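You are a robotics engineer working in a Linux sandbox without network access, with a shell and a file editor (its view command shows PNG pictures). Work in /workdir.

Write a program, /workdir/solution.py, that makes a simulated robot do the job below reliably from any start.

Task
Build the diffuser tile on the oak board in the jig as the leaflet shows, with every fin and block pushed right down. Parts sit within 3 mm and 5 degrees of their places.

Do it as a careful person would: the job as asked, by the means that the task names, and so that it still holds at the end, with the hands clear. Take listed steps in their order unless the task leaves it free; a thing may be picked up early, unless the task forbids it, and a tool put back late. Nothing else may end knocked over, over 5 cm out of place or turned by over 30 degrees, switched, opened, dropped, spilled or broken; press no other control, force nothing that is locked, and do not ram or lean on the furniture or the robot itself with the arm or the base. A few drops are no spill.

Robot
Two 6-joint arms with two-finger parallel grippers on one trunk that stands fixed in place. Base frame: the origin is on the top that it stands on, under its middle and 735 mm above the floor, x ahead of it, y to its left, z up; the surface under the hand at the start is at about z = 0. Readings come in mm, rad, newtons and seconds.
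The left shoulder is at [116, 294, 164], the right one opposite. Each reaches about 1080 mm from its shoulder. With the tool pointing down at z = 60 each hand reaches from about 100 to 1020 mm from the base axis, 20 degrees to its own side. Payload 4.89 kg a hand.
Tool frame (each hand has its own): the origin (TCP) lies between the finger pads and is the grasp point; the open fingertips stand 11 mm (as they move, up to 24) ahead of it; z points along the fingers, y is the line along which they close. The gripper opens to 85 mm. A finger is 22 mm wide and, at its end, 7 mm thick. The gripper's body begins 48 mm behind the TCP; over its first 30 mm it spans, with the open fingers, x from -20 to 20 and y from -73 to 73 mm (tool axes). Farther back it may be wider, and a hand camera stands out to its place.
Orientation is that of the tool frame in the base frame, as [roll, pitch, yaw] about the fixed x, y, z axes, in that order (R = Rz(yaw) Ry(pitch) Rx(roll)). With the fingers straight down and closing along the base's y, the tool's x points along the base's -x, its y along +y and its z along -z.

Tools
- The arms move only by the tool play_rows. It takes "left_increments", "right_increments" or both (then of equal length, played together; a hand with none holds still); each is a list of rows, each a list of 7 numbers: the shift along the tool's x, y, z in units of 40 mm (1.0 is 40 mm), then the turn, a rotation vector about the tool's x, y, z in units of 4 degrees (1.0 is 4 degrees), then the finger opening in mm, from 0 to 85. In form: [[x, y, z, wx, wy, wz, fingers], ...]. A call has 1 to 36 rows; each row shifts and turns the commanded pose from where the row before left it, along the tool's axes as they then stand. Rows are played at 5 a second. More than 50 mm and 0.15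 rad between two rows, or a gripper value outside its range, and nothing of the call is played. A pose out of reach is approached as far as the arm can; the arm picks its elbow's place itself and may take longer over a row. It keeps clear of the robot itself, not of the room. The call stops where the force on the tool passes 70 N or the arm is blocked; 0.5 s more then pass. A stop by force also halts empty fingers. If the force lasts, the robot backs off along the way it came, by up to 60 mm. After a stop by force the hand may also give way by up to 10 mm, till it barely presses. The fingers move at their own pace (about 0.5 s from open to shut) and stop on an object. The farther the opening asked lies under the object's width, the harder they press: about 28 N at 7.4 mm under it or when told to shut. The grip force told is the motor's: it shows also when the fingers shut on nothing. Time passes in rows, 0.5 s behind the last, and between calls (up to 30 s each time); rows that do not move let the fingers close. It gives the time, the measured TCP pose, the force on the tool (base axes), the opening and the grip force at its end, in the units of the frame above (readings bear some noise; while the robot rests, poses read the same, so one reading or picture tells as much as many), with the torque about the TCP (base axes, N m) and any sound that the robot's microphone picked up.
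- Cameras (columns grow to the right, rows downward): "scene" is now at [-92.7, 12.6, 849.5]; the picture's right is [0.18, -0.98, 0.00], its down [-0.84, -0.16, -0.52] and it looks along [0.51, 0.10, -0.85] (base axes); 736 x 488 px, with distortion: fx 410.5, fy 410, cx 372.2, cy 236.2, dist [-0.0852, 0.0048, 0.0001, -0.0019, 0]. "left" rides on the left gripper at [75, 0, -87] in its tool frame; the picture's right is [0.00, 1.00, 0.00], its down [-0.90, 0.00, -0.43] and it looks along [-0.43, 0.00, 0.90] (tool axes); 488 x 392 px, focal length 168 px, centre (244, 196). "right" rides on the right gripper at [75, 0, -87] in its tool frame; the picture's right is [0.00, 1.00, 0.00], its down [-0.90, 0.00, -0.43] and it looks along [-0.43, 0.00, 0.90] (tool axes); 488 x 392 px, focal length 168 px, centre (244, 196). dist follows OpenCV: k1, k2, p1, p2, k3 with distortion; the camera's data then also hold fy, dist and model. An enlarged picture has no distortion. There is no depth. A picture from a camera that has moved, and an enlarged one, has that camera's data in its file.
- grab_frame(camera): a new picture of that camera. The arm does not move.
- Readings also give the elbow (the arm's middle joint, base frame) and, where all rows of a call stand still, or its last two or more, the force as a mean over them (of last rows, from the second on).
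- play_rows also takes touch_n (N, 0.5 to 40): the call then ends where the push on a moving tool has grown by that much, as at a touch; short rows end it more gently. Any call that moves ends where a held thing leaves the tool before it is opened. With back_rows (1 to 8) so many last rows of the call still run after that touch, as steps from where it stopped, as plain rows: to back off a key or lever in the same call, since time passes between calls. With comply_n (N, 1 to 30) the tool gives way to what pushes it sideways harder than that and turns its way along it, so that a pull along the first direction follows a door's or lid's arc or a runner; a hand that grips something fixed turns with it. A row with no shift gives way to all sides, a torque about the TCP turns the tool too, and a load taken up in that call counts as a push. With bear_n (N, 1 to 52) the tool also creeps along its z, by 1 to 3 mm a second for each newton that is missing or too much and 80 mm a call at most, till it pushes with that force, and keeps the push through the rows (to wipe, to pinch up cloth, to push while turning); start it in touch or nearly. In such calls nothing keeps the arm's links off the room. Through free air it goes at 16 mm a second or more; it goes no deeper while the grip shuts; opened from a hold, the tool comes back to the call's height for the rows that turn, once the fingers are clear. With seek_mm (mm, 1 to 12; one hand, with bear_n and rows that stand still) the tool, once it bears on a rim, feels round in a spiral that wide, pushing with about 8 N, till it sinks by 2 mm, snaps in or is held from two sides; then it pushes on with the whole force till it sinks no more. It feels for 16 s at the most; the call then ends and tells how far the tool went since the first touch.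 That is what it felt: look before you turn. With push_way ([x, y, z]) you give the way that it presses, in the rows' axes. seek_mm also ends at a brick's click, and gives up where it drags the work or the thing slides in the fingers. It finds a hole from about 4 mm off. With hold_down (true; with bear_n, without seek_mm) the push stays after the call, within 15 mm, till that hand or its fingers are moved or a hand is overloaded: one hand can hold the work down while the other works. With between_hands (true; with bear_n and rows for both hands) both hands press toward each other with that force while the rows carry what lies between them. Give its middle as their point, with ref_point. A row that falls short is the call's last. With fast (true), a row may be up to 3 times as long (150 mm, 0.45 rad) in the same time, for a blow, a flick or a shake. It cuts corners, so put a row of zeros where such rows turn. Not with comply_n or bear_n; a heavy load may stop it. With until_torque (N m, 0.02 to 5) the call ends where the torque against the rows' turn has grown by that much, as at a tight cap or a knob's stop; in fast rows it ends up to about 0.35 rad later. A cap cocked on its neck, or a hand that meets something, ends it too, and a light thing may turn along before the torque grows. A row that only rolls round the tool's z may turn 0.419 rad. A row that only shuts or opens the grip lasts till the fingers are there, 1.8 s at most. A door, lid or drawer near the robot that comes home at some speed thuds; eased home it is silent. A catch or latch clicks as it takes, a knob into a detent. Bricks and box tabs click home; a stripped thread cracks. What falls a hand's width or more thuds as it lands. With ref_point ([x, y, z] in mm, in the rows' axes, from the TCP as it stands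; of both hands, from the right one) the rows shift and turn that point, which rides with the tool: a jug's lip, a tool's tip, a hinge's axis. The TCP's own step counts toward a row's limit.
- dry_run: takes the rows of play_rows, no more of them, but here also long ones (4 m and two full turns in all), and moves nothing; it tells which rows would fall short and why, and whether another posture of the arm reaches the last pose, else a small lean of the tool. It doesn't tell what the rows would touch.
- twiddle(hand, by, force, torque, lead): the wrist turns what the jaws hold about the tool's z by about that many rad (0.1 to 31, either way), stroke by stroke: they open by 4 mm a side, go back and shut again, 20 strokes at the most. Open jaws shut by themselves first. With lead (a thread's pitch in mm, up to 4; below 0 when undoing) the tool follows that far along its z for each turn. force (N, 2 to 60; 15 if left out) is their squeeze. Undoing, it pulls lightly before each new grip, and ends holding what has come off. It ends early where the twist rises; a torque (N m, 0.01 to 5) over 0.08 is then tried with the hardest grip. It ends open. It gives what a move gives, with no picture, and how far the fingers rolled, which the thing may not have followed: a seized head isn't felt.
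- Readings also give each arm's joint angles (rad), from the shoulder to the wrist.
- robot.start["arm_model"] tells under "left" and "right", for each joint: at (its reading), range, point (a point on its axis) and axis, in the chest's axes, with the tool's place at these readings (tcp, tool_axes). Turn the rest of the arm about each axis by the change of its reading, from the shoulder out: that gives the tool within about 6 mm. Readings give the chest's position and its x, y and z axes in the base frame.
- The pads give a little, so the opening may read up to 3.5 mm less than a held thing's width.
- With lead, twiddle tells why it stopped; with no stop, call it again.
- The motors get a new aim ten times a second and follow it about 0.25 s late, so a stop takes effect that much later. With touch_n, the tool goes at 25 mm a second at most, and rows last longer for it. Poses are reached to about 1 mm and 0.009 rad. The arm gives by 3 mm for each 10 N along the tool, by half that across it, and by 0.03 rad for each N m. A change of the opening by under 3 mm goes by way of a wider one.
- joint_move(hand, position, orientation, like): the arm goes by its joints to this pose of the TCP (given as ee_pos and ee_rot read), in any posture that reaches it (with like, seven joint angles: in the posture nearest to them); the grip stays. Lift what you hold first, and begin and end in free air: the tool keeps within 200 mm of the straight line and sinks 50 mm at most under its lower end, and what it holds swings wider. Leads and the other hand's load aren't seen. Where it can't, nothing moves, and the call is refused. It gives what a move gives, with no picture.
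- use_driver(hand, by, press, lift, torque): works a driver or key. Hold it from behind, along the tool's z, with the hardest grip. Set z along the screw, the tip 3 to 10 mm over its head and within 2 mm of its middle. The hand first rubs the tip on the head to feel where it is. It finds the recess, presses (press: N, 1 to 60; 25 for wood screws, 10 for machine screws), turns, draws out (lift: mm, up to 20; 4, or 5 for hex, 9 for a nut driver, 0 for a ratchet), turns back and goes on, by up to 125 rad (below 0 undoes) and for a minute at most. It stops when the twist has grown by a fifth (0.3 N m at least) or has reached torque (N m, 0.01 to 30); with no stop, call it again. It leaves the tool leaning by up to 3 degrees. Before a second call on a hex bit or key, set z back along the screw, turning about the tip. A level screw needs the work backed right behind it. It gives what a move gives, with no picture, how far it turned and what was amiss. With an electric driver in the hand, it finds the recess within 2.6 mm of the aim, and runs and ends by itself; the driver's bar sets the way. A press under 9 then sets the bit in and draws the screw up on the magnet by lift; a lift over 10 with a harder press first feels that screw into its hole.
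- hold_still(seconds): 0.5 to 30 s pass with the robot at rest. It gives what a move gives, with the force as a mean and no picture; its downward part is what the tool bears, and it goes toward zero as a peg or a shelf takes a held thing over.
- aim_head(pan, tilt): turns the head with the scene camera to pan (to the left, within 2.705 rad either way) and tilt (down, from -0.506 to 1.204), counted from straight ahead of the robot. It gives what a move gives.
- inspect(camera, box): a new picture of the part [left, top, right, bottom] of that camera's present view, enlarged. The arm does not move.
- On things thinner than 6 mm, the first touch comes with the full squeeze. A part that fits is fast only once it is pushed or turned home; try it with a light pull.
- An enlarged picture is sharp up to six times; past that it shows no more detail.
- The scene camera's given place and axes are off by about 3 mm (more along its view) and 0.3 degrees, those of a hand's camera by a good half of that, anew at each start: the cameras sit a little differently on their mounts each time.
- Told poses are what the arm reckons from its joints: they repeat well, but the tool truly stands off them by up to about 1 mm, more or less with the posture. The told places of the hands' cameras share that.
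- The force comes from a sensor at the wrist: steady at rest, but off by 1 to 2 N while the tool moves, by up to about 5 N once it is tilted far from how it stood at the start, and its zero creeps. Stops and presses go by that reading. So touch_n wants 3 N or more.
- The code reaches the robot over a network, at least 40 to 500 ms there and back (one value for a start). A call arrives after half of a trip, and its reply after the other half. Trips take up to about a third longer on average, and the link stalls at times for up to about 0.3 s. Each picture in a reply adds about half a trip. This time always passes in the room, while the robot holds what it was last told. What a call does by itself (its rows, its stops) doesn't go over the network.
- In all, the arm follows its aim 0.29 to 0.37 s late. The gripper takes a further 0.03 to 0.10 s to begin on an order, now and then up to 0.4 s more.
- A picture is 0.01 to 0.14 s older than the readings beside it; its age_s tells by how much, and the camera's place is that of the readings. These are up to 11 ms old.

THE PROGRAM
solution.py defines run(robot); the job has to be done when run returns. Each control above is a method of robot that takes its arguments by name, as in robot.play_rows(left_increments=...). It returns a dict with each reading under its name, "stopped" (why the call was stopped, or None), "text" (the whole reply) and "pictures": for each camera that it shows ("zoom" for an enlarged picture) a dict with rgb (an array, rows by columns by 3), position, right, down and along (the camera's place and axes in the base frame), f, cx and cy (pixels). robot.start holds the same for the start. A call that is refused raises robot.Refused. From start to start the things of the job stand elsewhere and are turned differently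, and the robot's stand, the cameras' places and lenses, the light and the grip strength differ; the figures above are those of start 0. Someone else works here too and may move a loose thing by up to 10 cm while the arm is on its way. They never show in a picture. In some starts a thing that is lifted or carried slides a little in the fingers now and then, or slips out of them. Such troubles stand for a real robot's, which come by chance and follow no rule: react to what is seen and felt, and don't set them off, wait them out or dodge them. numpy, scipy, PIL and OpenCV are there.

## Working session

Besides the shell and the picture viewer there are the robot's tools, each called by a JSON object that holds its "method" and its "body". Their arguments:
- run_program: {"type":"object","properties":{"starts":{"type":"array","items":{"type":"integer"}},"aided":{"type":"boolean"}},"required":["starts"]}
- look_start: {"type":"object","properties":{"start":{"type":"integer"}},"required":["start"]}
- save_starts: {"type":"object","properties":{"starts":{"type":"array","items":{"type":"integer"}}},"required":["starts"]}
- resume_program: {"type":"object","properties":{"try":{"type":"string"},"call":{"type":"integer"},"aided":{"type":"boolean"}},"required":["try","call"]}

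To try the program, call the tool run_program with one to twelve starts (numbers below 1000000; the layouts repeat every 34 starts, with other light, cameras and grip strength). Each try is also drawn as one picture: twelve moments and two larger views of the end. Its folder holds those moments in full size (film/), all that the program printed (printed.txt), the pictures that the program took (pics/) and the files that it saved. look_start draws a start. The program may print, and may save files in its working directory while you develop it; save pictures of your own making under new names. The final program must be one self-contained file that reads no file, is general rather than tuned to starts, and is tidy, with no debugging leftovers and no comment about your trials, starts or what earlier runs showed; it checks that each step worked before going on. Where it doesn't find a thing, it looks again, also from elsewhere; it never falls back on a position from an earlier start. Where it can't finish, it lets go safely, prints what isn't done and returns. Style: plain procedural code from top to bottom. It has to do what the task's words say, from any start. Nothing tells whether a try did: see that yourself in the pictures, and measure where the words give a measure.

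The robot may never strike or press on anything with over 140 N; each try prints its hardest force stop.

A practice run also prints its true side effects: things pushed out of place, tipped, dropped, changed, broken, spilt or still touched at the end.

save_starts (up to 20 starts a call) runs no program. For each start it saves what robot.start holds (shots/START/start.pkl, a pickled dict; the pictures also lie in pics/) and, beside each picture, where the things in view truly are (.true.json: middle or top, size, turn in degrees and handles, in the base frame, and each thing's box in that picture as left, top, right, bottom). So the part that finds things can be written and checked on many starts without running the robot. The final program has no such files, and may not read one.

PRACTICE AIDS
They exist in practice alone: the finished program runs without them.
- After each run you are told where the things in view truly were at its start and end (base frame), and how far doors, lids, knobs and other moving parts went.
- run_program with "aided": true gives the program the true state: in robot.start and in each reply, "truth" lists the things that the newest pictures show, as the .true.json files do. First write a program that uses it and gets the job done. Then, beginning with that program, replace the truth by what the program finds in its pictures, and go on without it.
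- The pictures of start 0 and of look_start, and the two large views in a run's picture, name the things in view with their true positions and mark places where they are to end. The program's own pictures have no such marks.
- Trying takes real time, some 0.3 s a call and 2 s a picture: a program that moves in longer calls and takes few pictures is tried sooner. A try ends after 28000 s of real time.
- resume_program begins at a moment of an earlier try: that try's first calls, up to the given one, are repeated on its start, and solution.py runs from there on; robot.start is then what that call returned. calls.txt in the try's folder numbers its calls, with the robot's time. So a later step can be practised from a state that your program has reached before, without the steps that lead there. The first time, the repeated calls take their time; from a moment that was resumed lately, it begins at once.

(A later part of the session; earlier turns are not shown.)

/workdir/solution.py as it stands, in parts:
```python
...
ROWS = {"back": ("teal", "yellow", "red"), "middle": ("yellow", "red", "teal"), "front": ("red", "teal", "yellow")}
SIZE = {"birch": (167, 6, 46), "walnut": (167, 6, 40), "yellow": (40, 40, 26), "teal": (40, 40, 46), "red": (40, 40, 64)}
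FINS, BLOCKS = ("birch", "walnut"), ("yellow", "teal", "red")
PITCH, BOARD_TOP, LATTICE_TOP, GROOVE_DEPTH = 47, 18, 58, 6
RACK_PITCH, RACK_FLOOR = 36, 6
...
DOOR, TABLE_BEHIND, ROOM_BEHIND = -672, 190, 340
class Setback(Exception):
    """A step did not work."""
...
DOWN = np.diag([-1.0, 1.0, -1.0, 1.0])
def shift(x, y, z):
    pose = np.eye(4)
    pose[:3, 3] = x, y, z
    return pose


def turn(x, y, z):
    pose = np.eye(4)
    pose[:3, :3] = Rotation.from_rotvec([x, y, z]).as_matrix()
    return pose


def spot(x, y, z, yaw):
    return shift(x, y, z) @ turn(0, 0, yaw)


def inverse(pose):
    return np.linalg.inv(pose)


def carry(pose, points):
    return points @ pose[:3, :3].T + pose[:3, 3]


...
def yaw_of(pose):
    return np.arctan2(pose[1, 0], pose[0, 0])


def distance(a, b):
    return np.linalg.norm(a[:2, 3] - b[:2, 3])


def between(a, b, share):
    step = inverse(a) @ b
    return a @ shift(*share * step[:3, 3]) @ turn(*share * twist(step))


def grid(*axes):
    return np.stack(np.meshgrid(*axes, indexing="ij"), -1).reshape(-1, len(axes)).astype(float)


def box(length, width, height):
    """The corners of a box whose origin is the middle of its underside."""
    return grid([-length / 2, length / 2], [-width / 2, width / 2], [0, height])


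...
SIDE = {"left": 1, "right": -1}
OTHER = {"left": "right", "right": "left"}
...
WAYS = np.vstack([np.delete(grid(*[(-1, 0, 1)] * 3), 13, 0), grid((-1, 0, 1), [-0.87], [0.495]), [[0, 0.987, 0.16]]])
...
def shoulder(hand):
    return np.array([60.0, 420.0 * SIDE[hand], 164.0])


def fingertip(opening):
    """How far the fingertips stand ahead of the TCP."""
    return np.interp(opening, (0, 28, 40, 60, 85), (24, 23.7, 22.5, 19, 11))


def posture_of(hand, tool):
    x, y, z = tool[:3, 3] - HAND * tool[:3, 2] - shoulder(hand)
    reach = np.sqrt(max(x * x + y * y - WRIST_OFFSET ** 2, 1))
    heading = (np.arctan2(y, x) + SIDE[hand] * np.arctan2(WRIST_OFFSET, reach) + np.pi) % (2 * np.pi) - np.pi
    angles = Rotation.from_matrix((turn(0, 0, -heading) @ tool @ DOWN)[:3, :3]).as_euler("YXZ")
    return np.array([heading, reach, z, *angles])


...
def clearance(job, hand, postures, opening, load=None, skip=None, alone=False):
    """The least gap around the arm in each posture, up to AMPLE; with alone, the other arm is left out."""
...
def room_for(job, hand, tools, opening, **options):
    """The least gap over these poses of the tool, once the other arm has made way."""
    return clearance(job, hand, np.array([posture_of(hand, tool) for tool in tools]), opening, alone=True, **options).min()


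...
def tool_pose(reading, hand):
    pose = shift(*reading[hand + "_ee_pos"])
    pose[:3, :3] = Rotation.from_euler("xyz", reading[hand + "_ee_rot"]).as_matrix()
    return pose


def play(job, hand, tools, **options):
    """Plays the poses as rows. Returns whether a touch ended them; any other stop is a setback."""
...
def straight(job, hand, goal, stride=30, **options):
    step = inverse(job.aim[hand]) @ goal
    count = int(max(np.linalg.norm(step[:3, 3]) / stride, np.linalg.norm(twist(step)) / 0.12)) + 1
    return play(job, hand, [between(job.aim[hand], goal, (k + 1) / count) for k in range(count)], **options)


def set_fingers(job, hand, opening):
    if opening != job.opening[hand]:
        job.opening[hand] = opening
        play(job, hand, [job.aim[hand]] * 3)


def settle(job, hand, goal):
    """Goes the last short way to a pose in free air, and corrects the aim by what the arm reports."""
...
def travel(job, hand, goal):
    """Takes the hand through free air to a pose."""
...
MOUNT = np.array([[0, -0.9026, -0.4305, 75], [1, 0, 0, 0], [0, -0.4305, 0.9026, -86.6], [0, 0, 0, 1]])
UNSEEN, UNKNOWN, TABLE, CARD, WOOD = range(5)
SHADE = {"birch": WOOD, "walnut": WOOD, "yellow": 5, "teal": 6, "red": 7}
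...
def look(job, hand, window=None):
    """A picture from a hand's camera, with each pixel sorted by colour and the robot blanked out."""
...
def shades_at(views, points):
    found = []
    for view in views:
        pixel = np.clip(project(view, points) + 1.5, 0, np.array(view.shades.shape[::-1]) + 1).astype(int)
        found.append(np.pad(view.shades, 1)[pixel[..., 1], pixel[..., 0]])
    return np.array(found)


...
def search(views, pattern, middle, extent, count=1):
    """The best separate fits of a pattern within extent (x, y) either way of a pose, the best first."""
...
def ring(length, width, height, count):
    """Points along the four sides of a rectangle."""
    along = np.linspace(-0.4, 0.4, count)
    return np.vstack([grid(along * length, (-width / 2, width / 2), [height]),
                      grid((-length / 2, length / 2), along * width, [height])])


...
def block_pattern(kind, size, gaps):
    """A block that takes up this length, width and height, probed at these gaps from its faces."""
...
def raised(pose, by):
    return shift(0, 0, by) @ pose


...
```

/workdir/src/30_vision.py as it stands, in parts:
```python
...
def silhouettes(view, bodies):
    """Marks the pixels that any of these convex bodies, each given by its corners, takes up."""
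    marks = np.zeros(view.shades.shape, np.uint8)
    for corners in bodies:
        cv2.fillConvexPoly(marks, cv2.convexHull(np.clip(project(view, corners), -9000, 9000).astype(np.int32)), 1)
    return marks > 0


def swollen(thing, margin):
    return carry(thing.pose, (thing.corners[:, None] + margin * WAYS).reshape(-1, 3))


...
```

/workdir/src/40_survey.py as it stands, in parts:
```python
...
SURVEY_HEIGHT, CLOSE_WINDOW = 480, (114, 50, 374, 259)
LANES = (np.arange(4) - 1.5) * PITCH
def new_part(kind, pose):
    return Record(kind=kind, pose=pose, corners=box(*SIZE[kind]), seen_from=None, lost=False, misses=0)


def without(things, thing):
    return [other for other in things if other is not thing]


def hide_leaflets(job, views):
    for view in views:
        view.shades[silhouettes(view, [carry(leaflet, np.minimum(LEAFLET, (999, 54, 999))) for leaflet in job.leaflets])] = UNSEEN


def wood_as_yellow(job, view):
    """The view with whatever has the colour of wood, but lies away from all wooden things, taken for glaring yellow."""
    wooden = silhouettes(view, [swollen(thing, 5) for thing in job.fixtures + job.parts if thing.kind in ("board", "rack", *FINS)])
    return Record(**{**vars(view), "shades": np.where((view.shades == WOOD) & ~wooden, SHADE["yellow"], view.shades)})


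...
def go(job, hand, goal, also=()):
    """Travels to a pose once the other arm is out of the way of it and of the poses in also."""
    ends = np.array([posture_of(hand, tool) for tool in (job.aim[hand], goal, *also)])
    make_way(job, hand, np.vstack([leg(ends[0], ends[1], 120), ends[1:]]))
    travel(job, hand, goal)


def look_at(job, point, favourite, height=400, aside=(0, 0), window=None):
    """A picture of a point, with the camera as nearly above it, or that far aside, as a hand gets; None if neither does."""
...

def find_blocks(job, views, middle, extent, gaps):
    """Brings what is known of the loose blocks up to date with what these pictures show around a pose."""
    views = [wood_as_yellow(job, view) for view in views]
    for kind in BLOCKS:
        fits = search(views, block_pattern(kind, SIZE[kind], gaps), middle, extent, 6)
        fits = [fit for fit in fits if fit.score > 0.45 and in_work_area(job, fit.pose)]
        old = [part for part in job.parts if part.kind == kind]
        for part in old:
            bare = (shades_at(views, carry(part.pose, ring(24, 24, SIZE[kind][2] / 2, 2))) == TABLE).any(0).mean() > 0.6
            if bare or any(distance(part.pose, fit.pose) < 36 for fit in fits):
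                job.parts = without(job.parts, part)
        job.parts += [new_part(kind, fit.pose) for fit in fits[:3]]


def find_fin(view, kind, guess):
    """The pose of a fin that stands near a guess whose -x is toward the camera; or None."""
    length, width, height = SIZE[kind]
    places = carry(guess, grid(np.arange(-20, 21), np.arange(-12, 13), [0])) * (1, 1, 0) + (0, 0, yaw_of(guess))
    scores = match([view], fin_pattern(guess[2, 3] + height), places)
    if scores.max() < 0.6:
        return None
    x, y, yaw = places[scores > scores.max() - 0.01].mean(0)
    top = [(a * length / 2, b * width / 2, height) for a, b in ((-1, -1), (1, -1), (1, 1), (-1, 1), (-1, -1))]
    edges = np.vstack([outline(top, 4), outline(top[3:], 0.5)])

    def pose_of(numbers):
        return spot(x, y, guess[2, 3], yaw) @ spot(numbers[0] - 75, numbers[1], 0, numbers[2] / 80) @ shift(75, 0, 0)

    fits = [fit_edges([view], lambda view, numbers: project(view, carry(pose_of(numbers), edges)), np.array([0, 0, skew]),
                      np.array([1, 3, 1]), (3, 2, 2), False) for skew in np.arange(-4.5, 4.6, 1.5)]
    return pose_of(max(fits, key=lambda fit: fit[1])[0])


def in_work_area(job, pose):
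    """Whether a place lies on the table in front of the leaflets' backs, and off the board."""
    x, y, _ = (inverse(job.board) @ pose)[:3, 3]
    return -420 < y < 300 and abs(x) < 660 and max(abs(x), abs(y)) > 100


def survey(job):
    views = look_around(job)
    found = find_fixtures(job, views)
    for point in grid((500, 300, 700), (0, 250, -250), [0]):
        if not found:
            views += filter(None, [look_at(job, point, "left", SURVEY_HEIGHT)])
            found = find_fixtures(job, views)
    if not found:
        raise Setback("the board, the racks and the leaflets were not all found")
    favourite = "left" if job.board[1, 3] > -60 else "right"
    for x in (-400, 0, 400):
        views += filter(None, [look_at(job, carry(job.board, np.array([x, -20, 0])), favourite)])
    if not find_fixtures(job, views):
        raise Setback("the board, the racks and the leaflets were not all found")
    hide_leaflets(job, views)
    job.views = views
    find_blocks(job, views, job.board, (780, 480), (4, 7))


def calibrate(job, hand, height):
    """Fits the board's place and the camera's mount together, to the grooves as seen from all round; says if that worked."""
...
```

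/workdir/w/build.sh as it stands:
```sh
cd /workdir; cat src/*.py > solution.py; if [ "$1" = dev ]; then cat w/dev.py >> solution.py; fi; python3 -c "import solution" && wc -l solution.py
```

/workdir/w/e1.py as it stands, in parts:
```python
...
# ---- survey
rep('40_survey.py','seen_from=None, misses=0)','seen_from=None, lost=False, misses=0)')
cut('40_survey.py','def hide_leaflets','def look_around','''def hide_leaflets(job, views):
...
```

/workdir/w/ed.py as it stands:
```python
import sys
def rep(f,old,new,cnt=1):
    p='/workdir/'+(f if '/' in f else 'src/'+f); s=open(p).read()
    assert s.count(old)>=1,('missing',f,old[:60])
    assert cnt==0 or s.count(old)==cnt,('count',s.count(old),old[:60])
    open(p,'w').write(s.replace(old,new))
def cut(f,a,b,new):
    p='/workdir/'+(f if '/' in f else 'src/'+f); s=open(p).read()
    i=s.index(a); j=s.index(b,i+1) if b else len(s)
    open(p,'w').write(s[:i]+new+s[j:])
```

```bash
cd /workdir && cat > src/45_locate.py <<'E'
# ---------------------------------------------------------------- finding a part that may lie any way up

WIDE_WINDOW = (104, 0, 384, 225)
SLOT_WIDTH, SLOT_DEPTH, RACK_TOP = 6.6, 20, 20


def middle_of(part):
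    return carry(part.pose, np.array([0, 0, SIZE[part.kind][2] / 2]))


def marks_on(kind):
    """Points about a part's middle: on its edges, with their axis and the normals beside them, on its faces, and inside."""
    half, unit = np.array(SIZE[kind]) / 2, np.eye(3)
    edges, faces = [], []
    if kind in BLOCKS:
        for (a, b, c), s, t in itertools.product(((0, 1, 2), (1, 2, 0), (2, 0, 1)), (-1, 1), (-1, 1)):
            edges += [(half * (share * unit[a] + s * unit[b] + t * unit[c]), a, s * unit[b], t * unit[c]) for share in (-0.6, 0, 0.6)]
            faces += [(half * (side * unit[a] + 0.7 * s * unit[b] + 0.7 * t * unit[c]), side * unit[a], half[b] * half[c])
                      for side in (-1, 1)]
    else:
        up = unit[2] * (1 if kind == "birch" else -1)
        for side in (unit[1], -unit[1]):
            plain, slotted = side * half - up * half, side * half + up * half
            edges += [(plain + x * unit[0], 0, side, -up) for x in (-76, -52, -20, 20, 52, 76)]
            edges += [(slotted + x * unit[0], 0, side, up) for x in (-78, -56, -38, 0, 38, 56, 78)]
            for way in (unit[0], -unit[0]):
                edges += [((side + way + share * up) * half, 2, side, way) for share in (-0.7, -0.25, 0.25, 0.7)]
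                edges += [(slotted + x * unit[0] + way * SLOT_WIDTH / 2 - up * SLOT_DEPTH / 2, 2, side, side) for x in LANES]
            faces += [((side + share * up) * half + x * unit[0], side, half[0] * half[2] / 2.5)
                      for x in (-79, -47, 0, 47, 79) for share in (-0.75, 0.75)]
        faces += [(way * half + x * unit[0], way, half[0] * half[1]) for x in (-79, -47, 47, 79) for way in (up, -up)]
    inner = grid((-75, -55, -39, -8, 8, 39, 55, 75), [0], (-14, 0, 14)) if kind in FINS else grid(*np.outer(half - 3, (-1, 0, 1)))
    points, axes, normals, others = (np.array(column) for column in zip(*edges))
    spots, facing, areas = (np.array(column) for column in zip(*faces))
    return Record(points=np.vstack([points, spots]), axes=axes, normals=np.vstack([normals, facing]), others=others,
                  areas=areas / (4 * np.prod(np.sort(half)[1:])), inner=inner, half=half)


def unexplained(job, view, kind, part=None):
    """Pixels that have this kind's colour, and those of them that no other known thing accounts for."""
    if kind in FINS:
        own = np.isin(view.shades, (WOOD, SHADE["yellow"], SHADE["red"]))
        alike = [thing for thing in job.fixtures + job.parts if thing.kind not in ("door", "teal")]
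    else:
        own = wood_as_yellow(job, view).shades == SHADE[kind]
        alike = [thing for thing in job.fixtures + job.parts if thing.kind == kind]
    return own, own & ~silhouettes(view, [swollen(thing, 5) for thing in without(alike, part)])


def evidence(job, view, part):
    """Adds to a view how far each pixel is from an edge in each of eight directions, and what its colour says for the part."""
    picture = cv2.GaussianBlur(np.sqrt(view.rgb.astype(np.float32) + 4), (0, 0), 1.1)
    across, down = (cv2.Sobel(picture, cv2.CV_32F, dx, 1 - dx) for dx in (1, 0))
    strongest = np.hypot(across, down).argmax(2)[..., None]
    across, down = (np.take_along_axis(slope, strongest, 2)[..., 0] for slope in (across, down))
    lines = (cv2.Canny((100 * across).astype(np.int16), (100 * down).astype(np.int16), 50, 110, L2gradient=True) > 0)
    lines &= view.shades != UNSEEN
    direction = np.arctan2(across, -down)
    view.gaps = [cv2.distanceTransform(np.uint8(~lines | (np.cos(2 * direction - k * np.pi / 4) < 0.75)), cv2.DIST_L2, 3)
                 for k in range(8)]
    own, fresh = unexplained(job, view, part.kind, part)
    fins = silhouettes(view, [swollen(thing, 1) for thing in without(job.fixtures + job.parts, part) if thing.kind in FINS])
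    colour = np.select([fresh, own | (view.shades <= UNKNOWN), fins & (view.shades == WOOD)], [1.0, 0.0, -0.2], -1.5)
    view.colour = np.pad(cv2.GaussianBlur(colour, (0, 0), 1.5), 1)


def height_map(job, part, middle, rack):
    """The tops of the known things on a 1 mm grid of 600 x 600 about a point, with the racks taken to be that high."""
    heights = np.zeros((600, 600), np.float32)
    for thing in without(job.fixtures + job.parts, part):
        if thing.kind in ("board", "rack", *SIZE):
            corners = carry(thing.pose, {"board": box(190, 190, BOARD_TOP), "rack": box(124, 128, rack)}.get(thing.kind, thing.corners))
            outline = cv2.convexHull((corners[:, 1::-1] - middle[1::-1] + 300).round().astype(np.int32))
            heights = np.maximum(heights, cv2.fillConvexPoly(np.zeros_like(heights), outline, corners[:, 2].max()))
    return lambda points: heights[tuple(np.moveaxis(np.clip(points[..., :2] - middle[:2] + 300.5, 0, 599).astype(int), -1, 0))]


def pose_scores(views, marks, turns, middles, heights):
    """How well each pose's edges lie on edges and its faces on its colour, less what it cuts into other things."""
    inner = marks.inner @ turns.transpose(0, 2, 1) + middles[:, None]
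    scores, count = -0.1 * np.clip(heights(inner) - inner[..., 2], 0, 10).mean(1), len(marks.axes)
    for view in views:
        camera = inverse(view.tool @ view.mount)
        axes, centres = (camera[:3, :3] @ turns).transpose(0, 2, 1), carry(camera, middles)
        local = marks.points @ axes + centres[:, None]
        rays = local[..., :2] / local[..., 2:]
        columns, rows = np.clip(rays * view.f + view.centre + 1.5, 0, np.array(view.colour.shape[::-1]) - 1).astype(int).T
        eye = -np.einsum("nij,nj->ni", axes, centres)
        facing = eye @ marks.normals.T - (marks.points * marks.normals).sum(1)
        shown = (facing[:, :count] > 0) | (eye @ marks.others.T > (marks.points[:count] * marks.others).sum(1))
        along = axes[:, marks.axes, :2] - rays[:, :count] * axes[:, marks.axes, 2:]
        direction = np.round(np.arctan2(along[..., 1], along[..., 0]) * 8 / np.pi).astype(int) % 8
        on_edges = (view.nearness[direction, rows[:count].T, columns[:count].T] * shown).sum(1) / (0.7 * count)
        on_colour = (view.colour[rows[count:], columns[count:]].T * np.maximum(facing[:, count:], 0)) @ marks.areas
        scores += (on_edges + 0.3 * on_colour / np.linalg.norm(eye, axis=1)) / len(views)
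    return scores


def resting_poses(part, marks, supports, count, chance):
    """Random turns and middles in which the part might have come to rest near its pose."""
    def sometimes(share, values):
        return values * (chance.random(count) < share)

    quarter = chance.choice((-1, 0, 1), count) * np.pi / 2
    spread = (0.6, 0.15) if part.kind in FINS else (0.5, 0.5)
    angles = np.c_[yaw_of(part.pose) + chance.normal(0, 0.15, count) + sometimes(0.5, chance.uniform(-np.pi, np.pi, count)),
                   sometimes(0.4, chance.normal(0, spread[1], count)), quarter + sometimes(0.5, chance.normal(0, spread[0], count))]
    turns = Rotation.from_euler("ZYX", angles).as_matrix()
    middles = middle_of(part) + chance.normal(0, 1, (count, 3)) * chance.choice((25, 60), (count, 1))
    feet = middles + (turns @ (chance.uniform(-1, 1, (count, 3, 1)) * marks.half[:, None]))[..., 0]
    middles[:, 2] = supports(feet) + np.abs(turns[:, 2]) @ marks.half
    return turns, middles


def fit_part(job, views, part):
    """The best of many random poses, each bettered in ever smaller steps; gives the pose and its score."""
    chance, marks = np.random.default_rng(0), marks_on(part.kind)
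    heights, supports = (height_map(job, part, middle_of(part), rack) for rack in (RACK_FLOOR, RACK_TOP))
    turns, middles = resting_poses(part, marks, supports, 90000, chance)
    for view in views:
        evidence(job, view, part)
    for keep, stride, blur in ((600, 4, 8), (200, 3, 6), (60, 2, 4), (20, 1.2, 3), (8, 0.6, 2.5), (4, 0.3, 2.5)):
        for view in views:
            near = [np.exp(-(gap / blur) ** 2) for gap in view.gaps]
            view.nearness = np.array([np.pad((each - cv2.blur(each, (41, 41)) - 0.1) * (view.shades != UNSEEN), 1) for each in near])
        scores = np.concatenate([pose_scores(views, marks, turns[k:k + 5000], middles[k:k + 5000], heights)
                                 for k in range(0, len(turns), 5000)])
        best = np.argsort(-scores)[:keep]
        turns, middles, tries = turns[best], middles[best], min(6000 // keep, 150)
        for _ in range(6):
            steps = chance.normal(0, stride, (keep, tries, 6)) * (chance.random((keep, tries, 6)) < 0.5)
            spins = steps[..., 3:] / np.hypot(marks.half[[1, 2, 0]], marks.half[[2, 0, 1]])
            steps[:, 0], spins[:, :5] = 0, np.vstack([(0, 0, 0), np.eye(3) * np.pi / (2 - (part.kind in FINS)), (0, 0, 0)])
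            steps[:, 4, 0] *= 8
            new_turns = turns[:, None] @ Rotation.from_rotvec(spins.reshape(-1, 3)).as_matrix().reshape(keep, tries, 3, 3)
            new_middles = middles[:, None] + steps[..., :3] @ turns.transpose(0, 2, 1)
            scores = pose_scores(views, marks, new_turns.reshape(-1, 3, 3), new_middles.reshape(-1, 3), heights).reshape(keep, -1)
            best = np.arange(keep), scores.argmax(1)
            turns, middles, scores = new_turns[best], new_middles[best], scores[best]
    pose = shift(*middles[scores.argmax()])
    pose[:3, :3] = turns[scores.argmax()]
    return pose @ shift(0, 0, -marks.half[2]), scores.max()


def levelled(part):
    """The part's pose, made exact if it lies squarely on the table or stands in a rack."""
    half = np.array(SIZE[part.kind]) / 2
    pose = part.pose @ shift(0, 0, half[2])
    if part.kind in BLOCKS and pose[2, 2] < 0:
        pose = pose @ turn(np.pi, 0, 0)
    axis = np.abs(pose[2, :3]).argmax()
    lean = np.cross(pose[:3, axis] * np.sign(pose[2, axis]), (0, 0, 1))
    for floor in (0, RACK_FLOOR) if part.kind in FINS and axis == 2 else (0,):
        if np.linalg.norm(lean * half[[1, 0, 2]]) < 4 and np.linalg.norm(lean) < 0.14 and abs(pose[2, 3] - half[axis] - floor) < 3.5:
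            pose = shift(*pose[:2, 3], floor + half[axis]) @ turn(*lean) @ shift(*-pose[:3, 3]) @ pose
            break
    return pose @ shift(0, 0, -half[2])


def locate(job, part):
    """Finds a part near where it was last known to be, from three sides; forgets it if it is not there."""
    for attempt in range(3):
        point = np.r_[middle_of(part)[:2], 20]
        bearings = yaw_of(part.pose) + np.pi / 2 + attempt + np.arange(3) * 2 * np.pi / 3
        views = [look_at(job, point, job.builders[0], 170 + 50 * attempt, 80 * np.array([np.cos(a), np.sin(a)]), WIDE_WINDOW)
                 for a in bearings]
        views = [view for view in views if view]
        if len(views) > 1:
            hide_leaflets(job, views)
            pose, score = fit_part(job, views, part)
            if score > 0.3:
                part.pose, part.lost = pose, False
                part.pose = levelled(part)
                if np.linalg.norm((middle_of(part) - point)[:2]) < 80:
                    return
    if part.lost:
        job.parts = without(job.parts, part)


def look_for(job, kind):
    """Looks over the next stretch of the table for a missing part."""
    if job.searches >= 30:
        raise Setback(f"no {kind} part is found that a hand can take")
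    y, x = grid((-60, -240), (0, -300, 300, -550, 550))[job.searches % 10]
    hand = job.builders[0] if job.searches // 10 % 2 == 0 else OTHER[job.builders[0]]
    job.searches += 1
    view = look_at(job, carry(job.board, np.array([x, y, 0])), hand, 330)
    if view is None:
        return
    hide_leaflets(job, [view])
    if kind in BLOCKS:
        find_blocks(job, [view], job.board @ shift(x, y, 0), (330, 330), (3, 6))
    camera = view.tool @ view.mount
    _, _, blobs, centres = cv2.connectedComponentsWithStats(np.uint8(unexplained(job, view, kind)[1]))
    for k in np.argsort(-blobs[1:, cv2.CC_STAT_AREA])[:3] + 1:
        ray = camera[:3, :3] @ np.r_[(centres[k] - view.centre) / view.f, 1]
        place = spot(*(camera[:3, 3] + ray * (15 - camera[2, 3]) / ray[2])[:2], 0, 0)
        if blobs[k, cv2.CC_STAT_AREA] > 100 and ray[2] < -0.6 and on_table(job, place):
            job.parts.append(new_part(kind, place))
            job.parts[-1].lost = True
            return


E
cat > src/50_job.py <<'E'
# ---------------------------------------------------------------- choosing a grasp
# A stance is the box that a part fills when one of its faces is down: its pose, its size, and the part's pose in it.

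HOVER = 80
UPRIGHT, ON_ITS_SIDE = [(0, 0, 0)], [(np.pi / 2, 0, 0), (-np.pi / 2, 0, 0), (0, np.pi / 2, 0)]
PITCHES = np.radians([0, 15, -15, 30, -30, 45, -45, 53, -53, 60, -60, 67, -67])
SKEWS = np.radians([0, 8, -8, 16, -16, 24, -24])


def stands_well(part):
    return part.pose[2, 2] > 0.999 and part.pose[2, 3] < RACK_FLOOR + 1 and part.misses < 2


def lies_flat(part):
    return part.kind in FINS and abs(part.pose[2, 1]) > 0.9999 and middle_of(part)[2] < 4


def stances(part, tips):
    size = np.array(SIZE[part.kind])
    alike = [turn(0, 0, k * np.pi) for k in range(2)]
    if part.kind in BLOCKS:
        alike = [flip @ turn(0, 0, k * np.pi / 2) for flip in (np.eye(4), shift(0, 0, size[2]) @ turn(np.pi, 0, 0)) for k in range(4)]
    for tip, same in itertools.product(tips, alike):
        extent = np.abs(turn(*tip)[:3, :3] @ size).round()
        lie = shift(0, 0, extent[2] / 2) @ turn(*tip) @ shift(0, 0, -size[2] / 2)
        if extent[2] < 100:
            yield part.pose @ same @ inverse(lie), extent, lie


def grip_on(size, pitch=0, offset=0):
    """The tool's pose in the frame of a box that it holds by the top, closing along the box's y."""
    _, width, height = size
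    depth = 2 if height < 10 else 20 if width < 10 else 15
    return shift(offset, 0, height - depth) @ turn(0, pitch, 0) @ DOWN @ shift(0, 0, -fingertip(width))


def backed(tool, by):
    """The pose moved as nearly upward as it can be without moving along the line on which the fingers close."""
    way = np.array([0, 0, 1]) - tool[2, 1] * tool[:3, 1]
    return shift(*by * way / np.linalg.norm(way)) @ tool


def grasp_plans(job, hand, part, tips=UPRIGHT, pitches=(0,), skews=(0,)):
    """The ways in which a hand can take a part, each with what it costs."""
    plans, now = [], posture_of(hand, job.aim[hand])
    offsets = (0,) if part.kind in BLOCKS or stands_well(part) else (0, PITCH, -PITCH)
    for (frame, size, lie), pitch, skew, offset in itertools.product(stances(part, tips), pitches, skews, offsets):
        grip = grip_on(size, pitch, offset)
        tool = shift(*frame[:3, 3]) @ turn(0, 0, skew) @ shift(*-frame[:3, 3]) @ frame @ grip
        if tool[2, 2] < -0.3 and abs(tool[2, 1]) < 0.82:
            cost = (60 * max(abs(pitch), np.arccos(min(-tool[2, 2], 1))) + 200 * abs(skew)
                    + 60 * (bool(offset) != (size[2] < 10)))
            plans.append(Record(hand=hand, part=part, size=size, grip=grip, pose=inverse(grip) @ lie, tool=tool, cost=cost,
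                                spares=(30, 22) if any(skews) and part.kind in BLOCKS else (22, 14 if size[1] < 10 else 10)))
    for _, group in itertools.groupby(sorted(plans, key=lambda plan: plan.size[1]), key=lambda plan: plan.size[1]):
        group = list(group)
        postures = np.array([[posture_of(hand, backed(plan.tool, rise)) for rise in (0, HOVER / 2, HOVER)] for plan in group])
        openings = np.minimum(group[0].size[1] + np.array(group[0].spares), 85)
        gaps = [clearance(job, hand, postures.reshape(-1, 6), opening, skip=part, alone=True).reshape(-1, 3) for opening in openings]
        for plan, ends, wide, narrow in zip(group, postures, *gaps):
            plan.opening, gap = (openings[0], wide) if wide.min() > 3 else (openings[1], narrow)
            plan.gap, plan.headroom = gap.min(), gap[2]
            failures = sum(failed == hand and np.abs(tool - plan.tool).max() < 8 and tool[:3, 0] @ plan.tool[:3, 0] > 0.9
                           for failed, tool in job.failures)
            plan.cost += (0.1 * distance(plan.tool, job.aim[hand]) + 6 * abs(ends[0, 5] - now[5]) + 15 * (wide.min() <= 3)
                          - 3 * min(plan.gap, 8) - min(plan.headroom, 25) + 100 * failures)
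    return sorted((plan for plan in plans if plan.gap > 1), key=lambda plan: plan.cost)


def onward_plans(job, part):
    """The grasps with which the work goes on from where a part rests on the table."""
    if part.pose[2, 2] > 0.9:
        return [plan for hand in job.builders for plan in grasp_plans(job, hand, part)]
    ways = (ON_ITS_SIDE, (0,)) if part.kind in FINS else (UPRIGHT, np.radians([45, -45]))
    return [plan for hand in SIDE for plan in grasp_plans(job, hand, part, *ways)]


def room_around(job, part, points):
    """How far each point is from the nearest thing other than the part."""
    things = without(job.fixtures + job.parts, part)
    return np.min([(carry(inverse(thing.pose), points) @ WAYS.T - (thing.corners @ WAYS.T).max(0)).max(-1) for thing in things], 0)


def resting_place(job, hold):
    """The tool's pose that puts a held part on a free spot from which the work can go on; or None."""
    hand, part = hold.hand, hold.part
    places = carry(job.board, grid(np.arange(-480, 481, 30), np.arange(-330, 121, 30), [0]))
    places = places[(shades_at(job.views, places[:, None] + ring(70, 70, 0, 3)) == TABLE).any(0).all(1)]
    places = places[np.min([np.linalg.norm((places - shoulder(side))[:, :2], axis=1) for side in SIDE], 0) > 280]
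    room = np.minimum(room_around(job, part, places + (0, 0, 10)), 80 if part.kind in BLOCKS else 110)
    cost = np.linalg.norm(places - (0.7 * job.board + 0.3 * part.pose)[:3, 3], axis=1) - 10 * room
    before = part.pose
    for k in [k for k in np.argsort(cost) if room[k] > 40][:80]:
        tools = [spot(*places[k, :2], 0, yaw_of(job.aim[hand]) + np.pi + turned * np.pi / 6) @ hold.grip
                 for turned in sorted(range(-5, 7), key=abs)]
        low, near, high = (clearance(job, hand, np.array([posture_of(hand, raised(tool, rise)) for tool in tools]),
                                     hold.size[1] + 16, hold if rise else None, part, True) for rise in (0, 15, HOVER))
        for tool in itertools.compress(tools, (low > 2) & (near > 11) & (high > 20)):
            part.pose = tool @ hold.pose
            onward = onward_plans(job, part)
            part.pose = before
            if any(plan.headroom > 25 for plan in onward):
                return tool
    return None


def choose_grasp(job, parts):
    """A straight grasp by a building hand if there is one, else any that can bring a part to a better place."""
    plans = [plan for part in filter(stands_well, parts) for hand in job.builders for plan in grasp_plans(job, hand, part)]
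    if plans:
        return Record(**vars(min(plans, key=lambda plan: plan.cost)), rest=None)
    for tips in (UPRIGHT, ON_ITS_SIDE):
        plans = [plan for part in parts for hand in SIDE for plan in
                 grasp_plans(job, hand, part, tips, *((PITCHES, SKEWS) if part.kind in BLOCKS and tips is UPRIGHT else ()))]
        for plan in sorted(plans, key=lambda plan: plan.cost)[:8]:
            plan.rest = resting_place(job, plan)
            if plan.rest is not None:
                return plan
    return None


# ---------------------------------------------------------------- handling parts

def look_closely(job, plan):
    """Looks at a standing part from above it, and brings its place and those of the blocks around it up to date."""
    hand, part, count = plan.hand, plan.part, len(job.parts)
    job.opening[hand] = max(plan.opening, 40)
    go(job, hand, backed(plan.tool, HOVER), [plan.tool])
    _, below, ahead = carry(inverse(job.aim[hand] @ MOUNT), part.pose[:3, 3])
    view = look(job, hand, np.add(CLOSE_WINDOW, np.array([0, 1, 0, 1]) * (50 if below > 0.1 * ahead else 0)).tolist())
    hide_leaflets(job, [view])
    if part.kind in FINS:
        pose = find_fin(view, part.kind, plan.tool @ plan.pose)
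        part.pose, seen = (part.pose, []) if pose is None else (pose, [part])
    else:
        seen = find_blocks(job, [view], part.pose, (132, 132), (1.5, 4))
        seen = [other for other in seen if other.kind == part.kind and distance(other.pose, part.pose) < 25]
    for other in seen:
        other.seen_from = job.aim[hand]
    if not seen and len(without(job.parts, part)) < count:
        part.lost, part.misses = True, part.misses + 1
        job.parts = without(job.parts, part) + [part]
        job.failures.append((hand, plan.tool))


def just_seen(job, plan):
    """Whether the hand stands over the part, and has not moved since it saw it."""
    step = inverse(job.aim[plan.hand]) @ backed(plan.tool, HOVER)
    return plan.part.seen_from is job.aim[plan.hand] and np.abs(step[:3, 3]).max() < 25 and step[0, 0] > 0.85


def grasp(job, plan):
    """Goes down over a part, shuts the fingers on it and lifts it."""
    hand, part, tool = plan.hand, plan.part, plan.tool
    part.seen_from, part.lost = None, not stands_well(part)
    job.failures.append((hand, tool))
    job.opening[hand] = plan.opening
    settle(job, hand, backed(tool, HOVER - 12))
    if plan.size[2] < 10:
        straight(job, hand, backed(tool, 12), 5, touch_n=8)
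        if straight(job, hand, backed(tool, -12), 1.5, touch_n=4):
            straight(job, hand, backed(job.aim[hand], fingertip(plan.size[1]) - fingertip(plan.opening) + 0.5))
        tool = job.aim[hand]
    elif straight(job, hand, tool, 5, touch_n=8):
        raise Setback("the fingers met something on the way down")
    elif np.abs(tool_pose(job.reading, hand) - tool)[:3, 3].max() > 3:
        raise Setback(f"the arm does not get down to the {part.kind} part")
    set_fingers(job, hand, 0)
    if abs(job.reading[hand + "_width"] - plan.size[1] + 0.75) > 3:
        part.lost = True
        raise Setback(f"the fingers did not close on the {part.kind} part")
    job.failures.pop()
    part.pose, plan.pose = plan.tool @ plan.pose, inverse(tool) @ plan.tool @ plan.pose
    job.load[hand], plan.tool = plan, tool
    play(job, hand, [backed(tool, rise) for rise in (4, 12, 24, 40, 60, HOVER)])


def let_go(job, hand, spare):
    load, job.load[hand] = job.load[hand], None
    load.part.pose = job.aim[hand] @ load.pose
    set_fingers(job, hand, min(load.size[1] + spare, 85))


def set_down(job, hand, rest):
    """Lowers what the hand holds till it touches, and lets go of it."""
    load = job.load[hand]
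    go(job, hand, raised(rest, HOVER), [rest])
    straight(job, hand, raised(rest, 20), 5, touch_n=5)
    if job.aim[hand][2, 3] < rest[2, 3] + 21:
        straight(job, hand, raised(rest, -10), 3, touch_n=5)
    landed = raised(job.aim[hand], rest[2, 3] - job.aim[hand][2, 3]) @ load.pose
    early = job.aim[hand][2, 3] > rest[2, 3] + 14
    let_go(job, hand, 16)
    load.part.pose, load.part.misses = landed, 0
    load.part.pose = levelled(load.part)
    load.part.lost = early or not stands_well(load.part)
    straight(job, hand, raised(rest, HOVER), 20)


def hand_over(job, giver):
    """Passes a fin that is held across its width to the other hand, which takes it by its top."""
    taker, load = OTHER[giver], job.load[giver]
    size, options = np.array(SIZE[load.part.kind]), []
    for x, yaw, facing, half_turns in grid((520, 440, 600), (0, 0.3, -0.3), (0, 1), (0, 1)):
        fin = spot(x, 0, 340, yaw) @ turn(SIDE[giver] * np.pi / 4, 0, 0) @ turn(0, 0, facing * np.pi)
        giving, taking = fin @ inverse(load.pose), fin @ turn(0, 0, half_turns * np.pi) @ grip_on(size)
        if giving[2, 2] < 0:
            gap = min(room_for(job, hand, [tool, tool @ shift(0, 0, -100)], 62, skip=load.part)
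                      for hand, tool in ((giver, giving), (taker, taking)))
            options.append((abs(posture_of(taker, taking)[5]) + abs(yaw) - min(gap, 35), giving, taking))
    _, giving, taking = min(options, key=lambda option: option[0])
    go(job, giver, giving)
    load.part.pose, job.opening[taker] = giving @ load.pose, 28
    travel(job, taker, taking @ shift(0, 0, -100))
    if not straight(job, taker, taking, 5, touch_n=8):
        set_fingers(job, taker, 0)
    if abs(job.reading[taker + "_width"] - size[1]) > 3:
        set_fingers(job, taker, 28)
        straight(job, taker, taking @ shift(0, 0, -100))
        raise Setback("the other hand did not get hold of the fin")
    let_go(job, giver, 22)
    job.load[taker] = Record(hand=taker, part=load.part, size=size, grip=grip_on(size), pose=inverse(grip_on(size)), tool=None)
    straight(job, giver, giving @ shift(0, 0, -100))


def drag(job, part):
    """Slides a part that the fingers cannot get round toward more room, with the fingertips on its top."""
    frame, size, _ = max(stances(part, UPRIGHT + ON_ITS_SIDE), key=lambda stance: stance[0][2, 2])
    top, rim = carry(frame, size * (0, 0, 1)), carry(frame, ring(size[0], size[1], size[2], 5))
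    part.drags, part.lost = part.drags + 1, True
    moves = [np.array([np.cos(a), np.sin(a), 0]) for a in np.arange(16) * np.pi / 8]
    move = 45 * max(moves, key=lambda move: np.minimum(room_around(job, part, rim + move * np.c_[[10, 25, 45]][:, None]), 25).sum())
    opening = 60 if part.kind in FINS else 14
    tools = [spot(*top, yaw_of(frame) + k * np.pi / 2) @ DOWN @ shift(0, 0, -fingertip(opening)) for k in (1, 3)]
    gap, hand, tool = max(((room_for(job, hand, [raised(tool, 4), shift(*move) @ raised(tool, 4), raised(tool, HOVER)], opening,
                                     skip=part), hand, tool) for hand in SIDE for tool in tools), key=lambda option: option[0])
    if gap > 1:
        job.opening[hand] = opening
        go(job, hand, raised(tool, HOVER), [tool])
        if straight(job, hand, raised(tool, -8), 4, touch_n=4):
            straight(job, hand, shift(*move) @ job.aim[hand], 4, bear_n=7)
            part.pose = shift(*move) @ part.pose
        straight(job, hand, raised(job.aim[hand], HOVER), 15)


def free_hands(job):
    """After a setback: lifts both hands, and puts what one still holds on the table or back where it came from."""
    for hand in SIDE:
        if not job.load[hand] and job.opening[hand] == 0:
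            set_fingers(job, hand, min(job.reading[hand + "_width"] + 14, 85))
        if job.aim[hand][2, 3] < 149:
            straight(job, hand, raised(job.aim[hand], 150 - job.aim[hand][2, 3]), 15)
    for load in filter(None, list(job.load.values())):
        rests = [rest for rest in (resting_place(job, load), load.tool) if rest is not None]
        if not rests:
            raise Setback("there is no room to put the part down")
        set_down(job, load.hand, rests[0])
        load.part.lost = True


# ---------------------------------------------------------------- building

def push(job, hand, goal, force):
    """Goes down to a pose, and on after each touch for as long as that gains ground; gives what is left to go."""
    for _ in range(5):
        before = job.aim[hand][2, 3]
        if not straight(job, hand, raised(job.aim[hand], goal[2, 3] - before), 3, touch_n=force):
            break
        if before - job.aim[hand][2, 3] < 0.6 or job.aim[hand][2, 3] - goal[2, 3] < 3.5:
            break
    return tool_pose(job.reading, hand)[2, 3] - goal[2, 3]


def press(job, hand, top, force):
    """Shuts the fingers and presses with their tips on a point; gives how far above it they came to rest."""
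    point = spot(*top[:3, 3], yaw_of(job.aim[hand]) + np.pi) @ DOWN @ shift(0, 0, -fingertip(0))
    above = raised(point, job.aim[hand][2, 3] - point[2, 3])
    job.opening[hand] = 0
    play(job, hand, [between(job.aim[hand], above, k / 4) for k in range(1, 5)])
    return push(job, hand, raised(point, -3), force) - 3


def seat_tools(job, hand, step):
    """The poses of the tool that holds the step's part in its seat, the handiest first; those without room are left out."""
    options = []
    for half_turns in (0, 1):
        tool = job.boards.get(hand, job.board) @ step.seat @ turn(0, 0, half_turns * np.pi) @ grip_on(SIZE[step.kind])
        low = raised(tool, max(LATTICE_TOP + 24 - tool[2, 3], 0) + 12)
        gap = room_for(job, hand, [low, raised(low, HOVER)], 0, skip=job.load[hand] and job.load[hand].part)
        swing = abs(posture_of(hand, low)[5] - posture_of(hand, job.aim[hand])[5])
        if gap > 2:
            options.append((4 * swing - 2 * min(gap, 12), tool))
    return [tool for _, tool in sorted(options, key=lambda option: option[0])]


def go_over_seat(job, hand, step):
    """Takes the hand to a height over the seat at which its part clears the tile; gives the tool's pose in the seat."""
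    tools = seat_tools(job, hand, step)
    if not tools:
        raise Setback("the seat is out of reach")
    go(job, hand, raised(tools[0], 100 - step.seat[2, 3]), [raised(tools[0], 60 - step.seat[2, 3])])
    return tools[0]


def insert(job, hand, step):
    """Sets the held part into its seat, feeling for the way in if it stands on the rim, and lets go of it."""
    home = go_over_seat(job, hand, step)
    rim = (BOARD_TOP if step.kind == "birch" else LATTICE_TOP) - step.seat[2, 3]
    tips = home[2, 3] - fingertip(SIZE[step.kind][1]) - job.boards[hand][2, 3]
    end = max(LATTICE_TOP + 1.5 - tips, -2) if step.kind in BLOCKS else -2
    caught = {"birch": 3.5, "walnut": 16}.get(step.kind, rim - 5)
    settle(job, hand, raised(home, rim + 16))
    above = push(job, hand, raised(home, end), 12) + end
    if above > caught:
        play(job, hand, [job.aim[hand]] * 3, bear_n=12, seek_mm=4)
        above = job.aim[hand][2, 3] - home[2, 3]
    if above > (rim + 10 if step.kind == "birch" else caught):
        raise Setback(f"the {step.name} does not go in")
    let_go(job, hand, 18 if step.kind in FINS else 10)


def press_home(job, hand, step, part):
    """Presses the part right down with the fingertips, and checks by their height that it is."""
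    part.lost, part.presses = True, part.presses + 1
    top = job.boards[hand] @ step.seat @ shift(0, 0, SIZE[step.kind][2])
    straight(job, hand, raised(job.aim[hand], max(max(top[2, 3], LATTICE_TOP * (step.kind == "red")) + 34 - job.aim[hand][2, 3], 8)), 15)
    for force in (12, 25, 38):
        proud = press(job, hand, top, force)
        if not 1.2 < proud < 20:
            break
    straight(job, hand, raised(job.aim[hand], 130 - job.aim[hand][2, 3]))
    if abs(proud) > 1.8:
        raise Setback(f"the {step.name} is not right down")


def in_seat(job, part, step):
    """Whether a part that was let go or fell stands in the step's seat, and wants pressing rather than taking out."""
    off = inverse(job.board @ step.seat) @ part.pose
    return (part.kind == step.kind and (part.presses == 0 or part.kind == "walnut") and np.linalg.norm(off[:2, 3]) < 6
            and off[2, 3] < 25 and off[2, 2] > 0.97 and (part.kind in BLOCKS or abs(off[0, 0]) > 0.99))


def work_toward(job, step):
    """Does the next thing that the step needs; gives the part once it is right down in its seat."""
    for part in [part for part in job.parts if part.lost]:
        locate(job, part)
    astray = [part for part in job.parts if not stands_well(part)]
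    for part in astray:
        if in_seat(job, part, step):
            job.opening[job.builders[0]] = 0
            go_over_seat(job, job.builders[0], step)
            press_home(job, job.builders[0], step, part)
            return part
    plan = choose_grasp(job, astray)
    stuck = [part for part in astray if part.drags < 3]
    if plan is None and stuck:
        return drag(job, stuck[0])
    plan = plan or choose_grasp(job, [part for part in job.parts if part.kind == step.kind])
    if plan is None:
        return look_for(job, step.kind)
    hand, part, flat = plan.hand, plan.part, lies_flat(plan.part)
    if not stands_well(part):
        job.opening[hand] = plan.opening
        go(job, hand, backed(plan.tool, HOVER), [plan.tool])
    elif not just_seen(job, plan):
        return look_closely(job, plan)
    for other in astray:
        other.lost = other.lost or distance(other.pose, part.pose) < 130
    grasp(job, plan)
    if plan.rest is None:
        insert(job, hand, step)
        press_home(job, hand, step, part)
        return part
    if flat and plan.grip[0, 3]:
        hand_over(job, hand)
        hand, plan.rest = OTHER[hand], resting_place(job, job.load[OTHER[hand]])
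    if plan.rest is None:
        raise Setback("there is no room to stand the fin")
    return set_down(job, hand, plan.rest)


def do_step(job, step):
    job.builders = [hand for hand in job.boards if seat_tools(job, hand, step)] or list(job.boards)
    setbacks, tidy = 0, True
    for _ in range(60):
        try:
            if not tidy:
                free_hands(job)
            tidy, part = True, work_toward(job, step)
        except Setback as setback:
            print(f"{step.name}: {setback}")
            setbacks, tidy, part = setbacks + 1, False, None
        if part:
            job.parts = without(job.parts, part)
            job.fixtures.append(new_part(step.kind, job.board @ step.seat))
            return
        if setbacks > 10:
            break
    raise Setback(f"gave up on the {step.name}")


def build_steps():
    steps = [Record(kind="birch", name=f"birch fin {k + 1}", seat=shift(0, -y, BOARD_TOP - GROOVE_DEPTH)) for k, y in enumerate(LANES)]
    steps += [Record(kind="walnut", name=f"walnut fin {k + 1}", seat=spot(x, 0, BOARD_TOP, np.pi / 2)) for k, x in enumerate(LANES)]
    for (row, kinds), y in zip(ROWS.items(), (PITCH, 0, -PITCH)):
        steps += [Record(kind=kind, name=f"{kind} block of the {row} row",
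                         seat=spot((kinds.index(kind) - 1) * PITCH, y, BOARD_TOP, np.pi / 2)) for kind in BLOCKS]
    return steps


def choose_builders(job, steps):
    """The hand that gets to most of the work, and the other one too if there is a fin or a seat that only it gets to."""
    seats = {hand: np.array([bool(seat_tools(job, hand, step)) for step in steps]) for hand in SIDE}
    parts = {hand: np.array([bool(grasp_plans(job, hand, part)) for part in job.parts]) for hand in SIDE}
    fins = np.array([part.kind in FINS for part in job.parts])
    first = max(SIDE, key=lambda hand: 10 * seats[hand].sum() + parts[hand] @ (1 + 2 * fins)
                - np.linalg.norm(job.board[:3, 3] - shoulder(hand)) / 1000)
    second = OTHER[first]
    return [second, first] if (seats[second] > seats[first]).any() or (parts[second] > parts[first])[fins].any() else [first]


def finish(job):
    """Leaves both hands empty and clear of the work."""
    for _ in range(3):
        try:
            free_hands(job)
            for hand in SIDE:
                straight(job, hand, raised(job.aim[hand], max(200 - job.aim[hand][2, 3], 0)))
            return
        except Setback as setback:
            print(f"While clearing the hands: {setback}")


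def run(robot):
    job = Record(robot=robot, reading=robot.start, aim={hand: tool_pose(robot.start, hand) for hand in SIDE},
                 opening=dict.fromkeys(SIDE, 85), load=dict.fromkeys(SIDE), mount=dict.fromkeys(SIDE, MOUNT),
                 tints={hand: [] for hand in SIDE}, leaflets=[], fixtures=[], parts=[], failures=[], searches=0,
                 boards={}, room_behind=TABLE_BEHIND)
    steps = build_steps()
    try:
        survey(job)
        for hand in choose_builders(job, steps):
            if not any(calibrate(job, hand, height) for height in (140, 170, 125)):
                raise Setback("the grooves were not made out")
        while steps:
            do_step(job, steps[0])
            steps.pop(0)
        print("The tile is built.")
    except (Setback, robot.Refused) as setback:
        print(f"Stopped: {setback}. Not done: {', '.join(step.name for step in steps)}.")
    finish(job)
E
cd w && cat > e3.py <<'E'
from ed import *
rep('40_survey.py','seen_from=None, lost=False, misses=0)','seen_from=None, lost=False, misses=0, drags=0, presses=0)')
cut('40_survey.py','def find_blocks','def find_fin','''def find_blocks(job, views, middle, extent, gaps):
    """Brings what is known of the standing blocks up to date with what these pictures show around a pose; gives those seen."""
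    views, seen = [wood_as_yellow(job, view) for view in views], []
    for kind in BLOCKS:
        fits = search(views, block_pattern(kind, SIZE[kind], gaps), middle, extent, 6)
        fits = [fit for fit in fits if fit.score > 0.45 and on_table(job, fit.pose)
                and np.abs((inverse(job.board) @ fit.pose)[:2, 3]).max() > 100]
        for part in [part for part in job.parts if part.kind == kind]:
            bare = (shades_at(views, middle_of(part) + ring(24, 24, 0, 2)) == TABLE).any(0).mean() > 0.6
            if not stands_well(part):
                fits = [fit for fit in fits if distance(part.pose, fit.pose) > 50]
            elif bare or any(distance(part.pose, fit.pose) < 36 for fit in fits):
                job.parts = without(job.parts, part)
        seen += [new_part(kind, fit.pose) for fit in fits[:3]]
    job.parts += seen
    return seen


''')
cut('40_survey.py','def in_work_area','def survey','''def on_table(job, pose):
    """Whether a place lies on the table, in front of the leaflets' backs."""
    x, y, _ = (inverse(job.board) @ pose)[:3, 3]
    return -420 < y < 300 and abs(x) < 660


''')
E
python3 e3.py; cd ..; sh w/build.sh; python3 -m pyflakes solution.py 2>&1 | head
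```

```text
1394 solution.py
python3.13: No module named pyflakes
```

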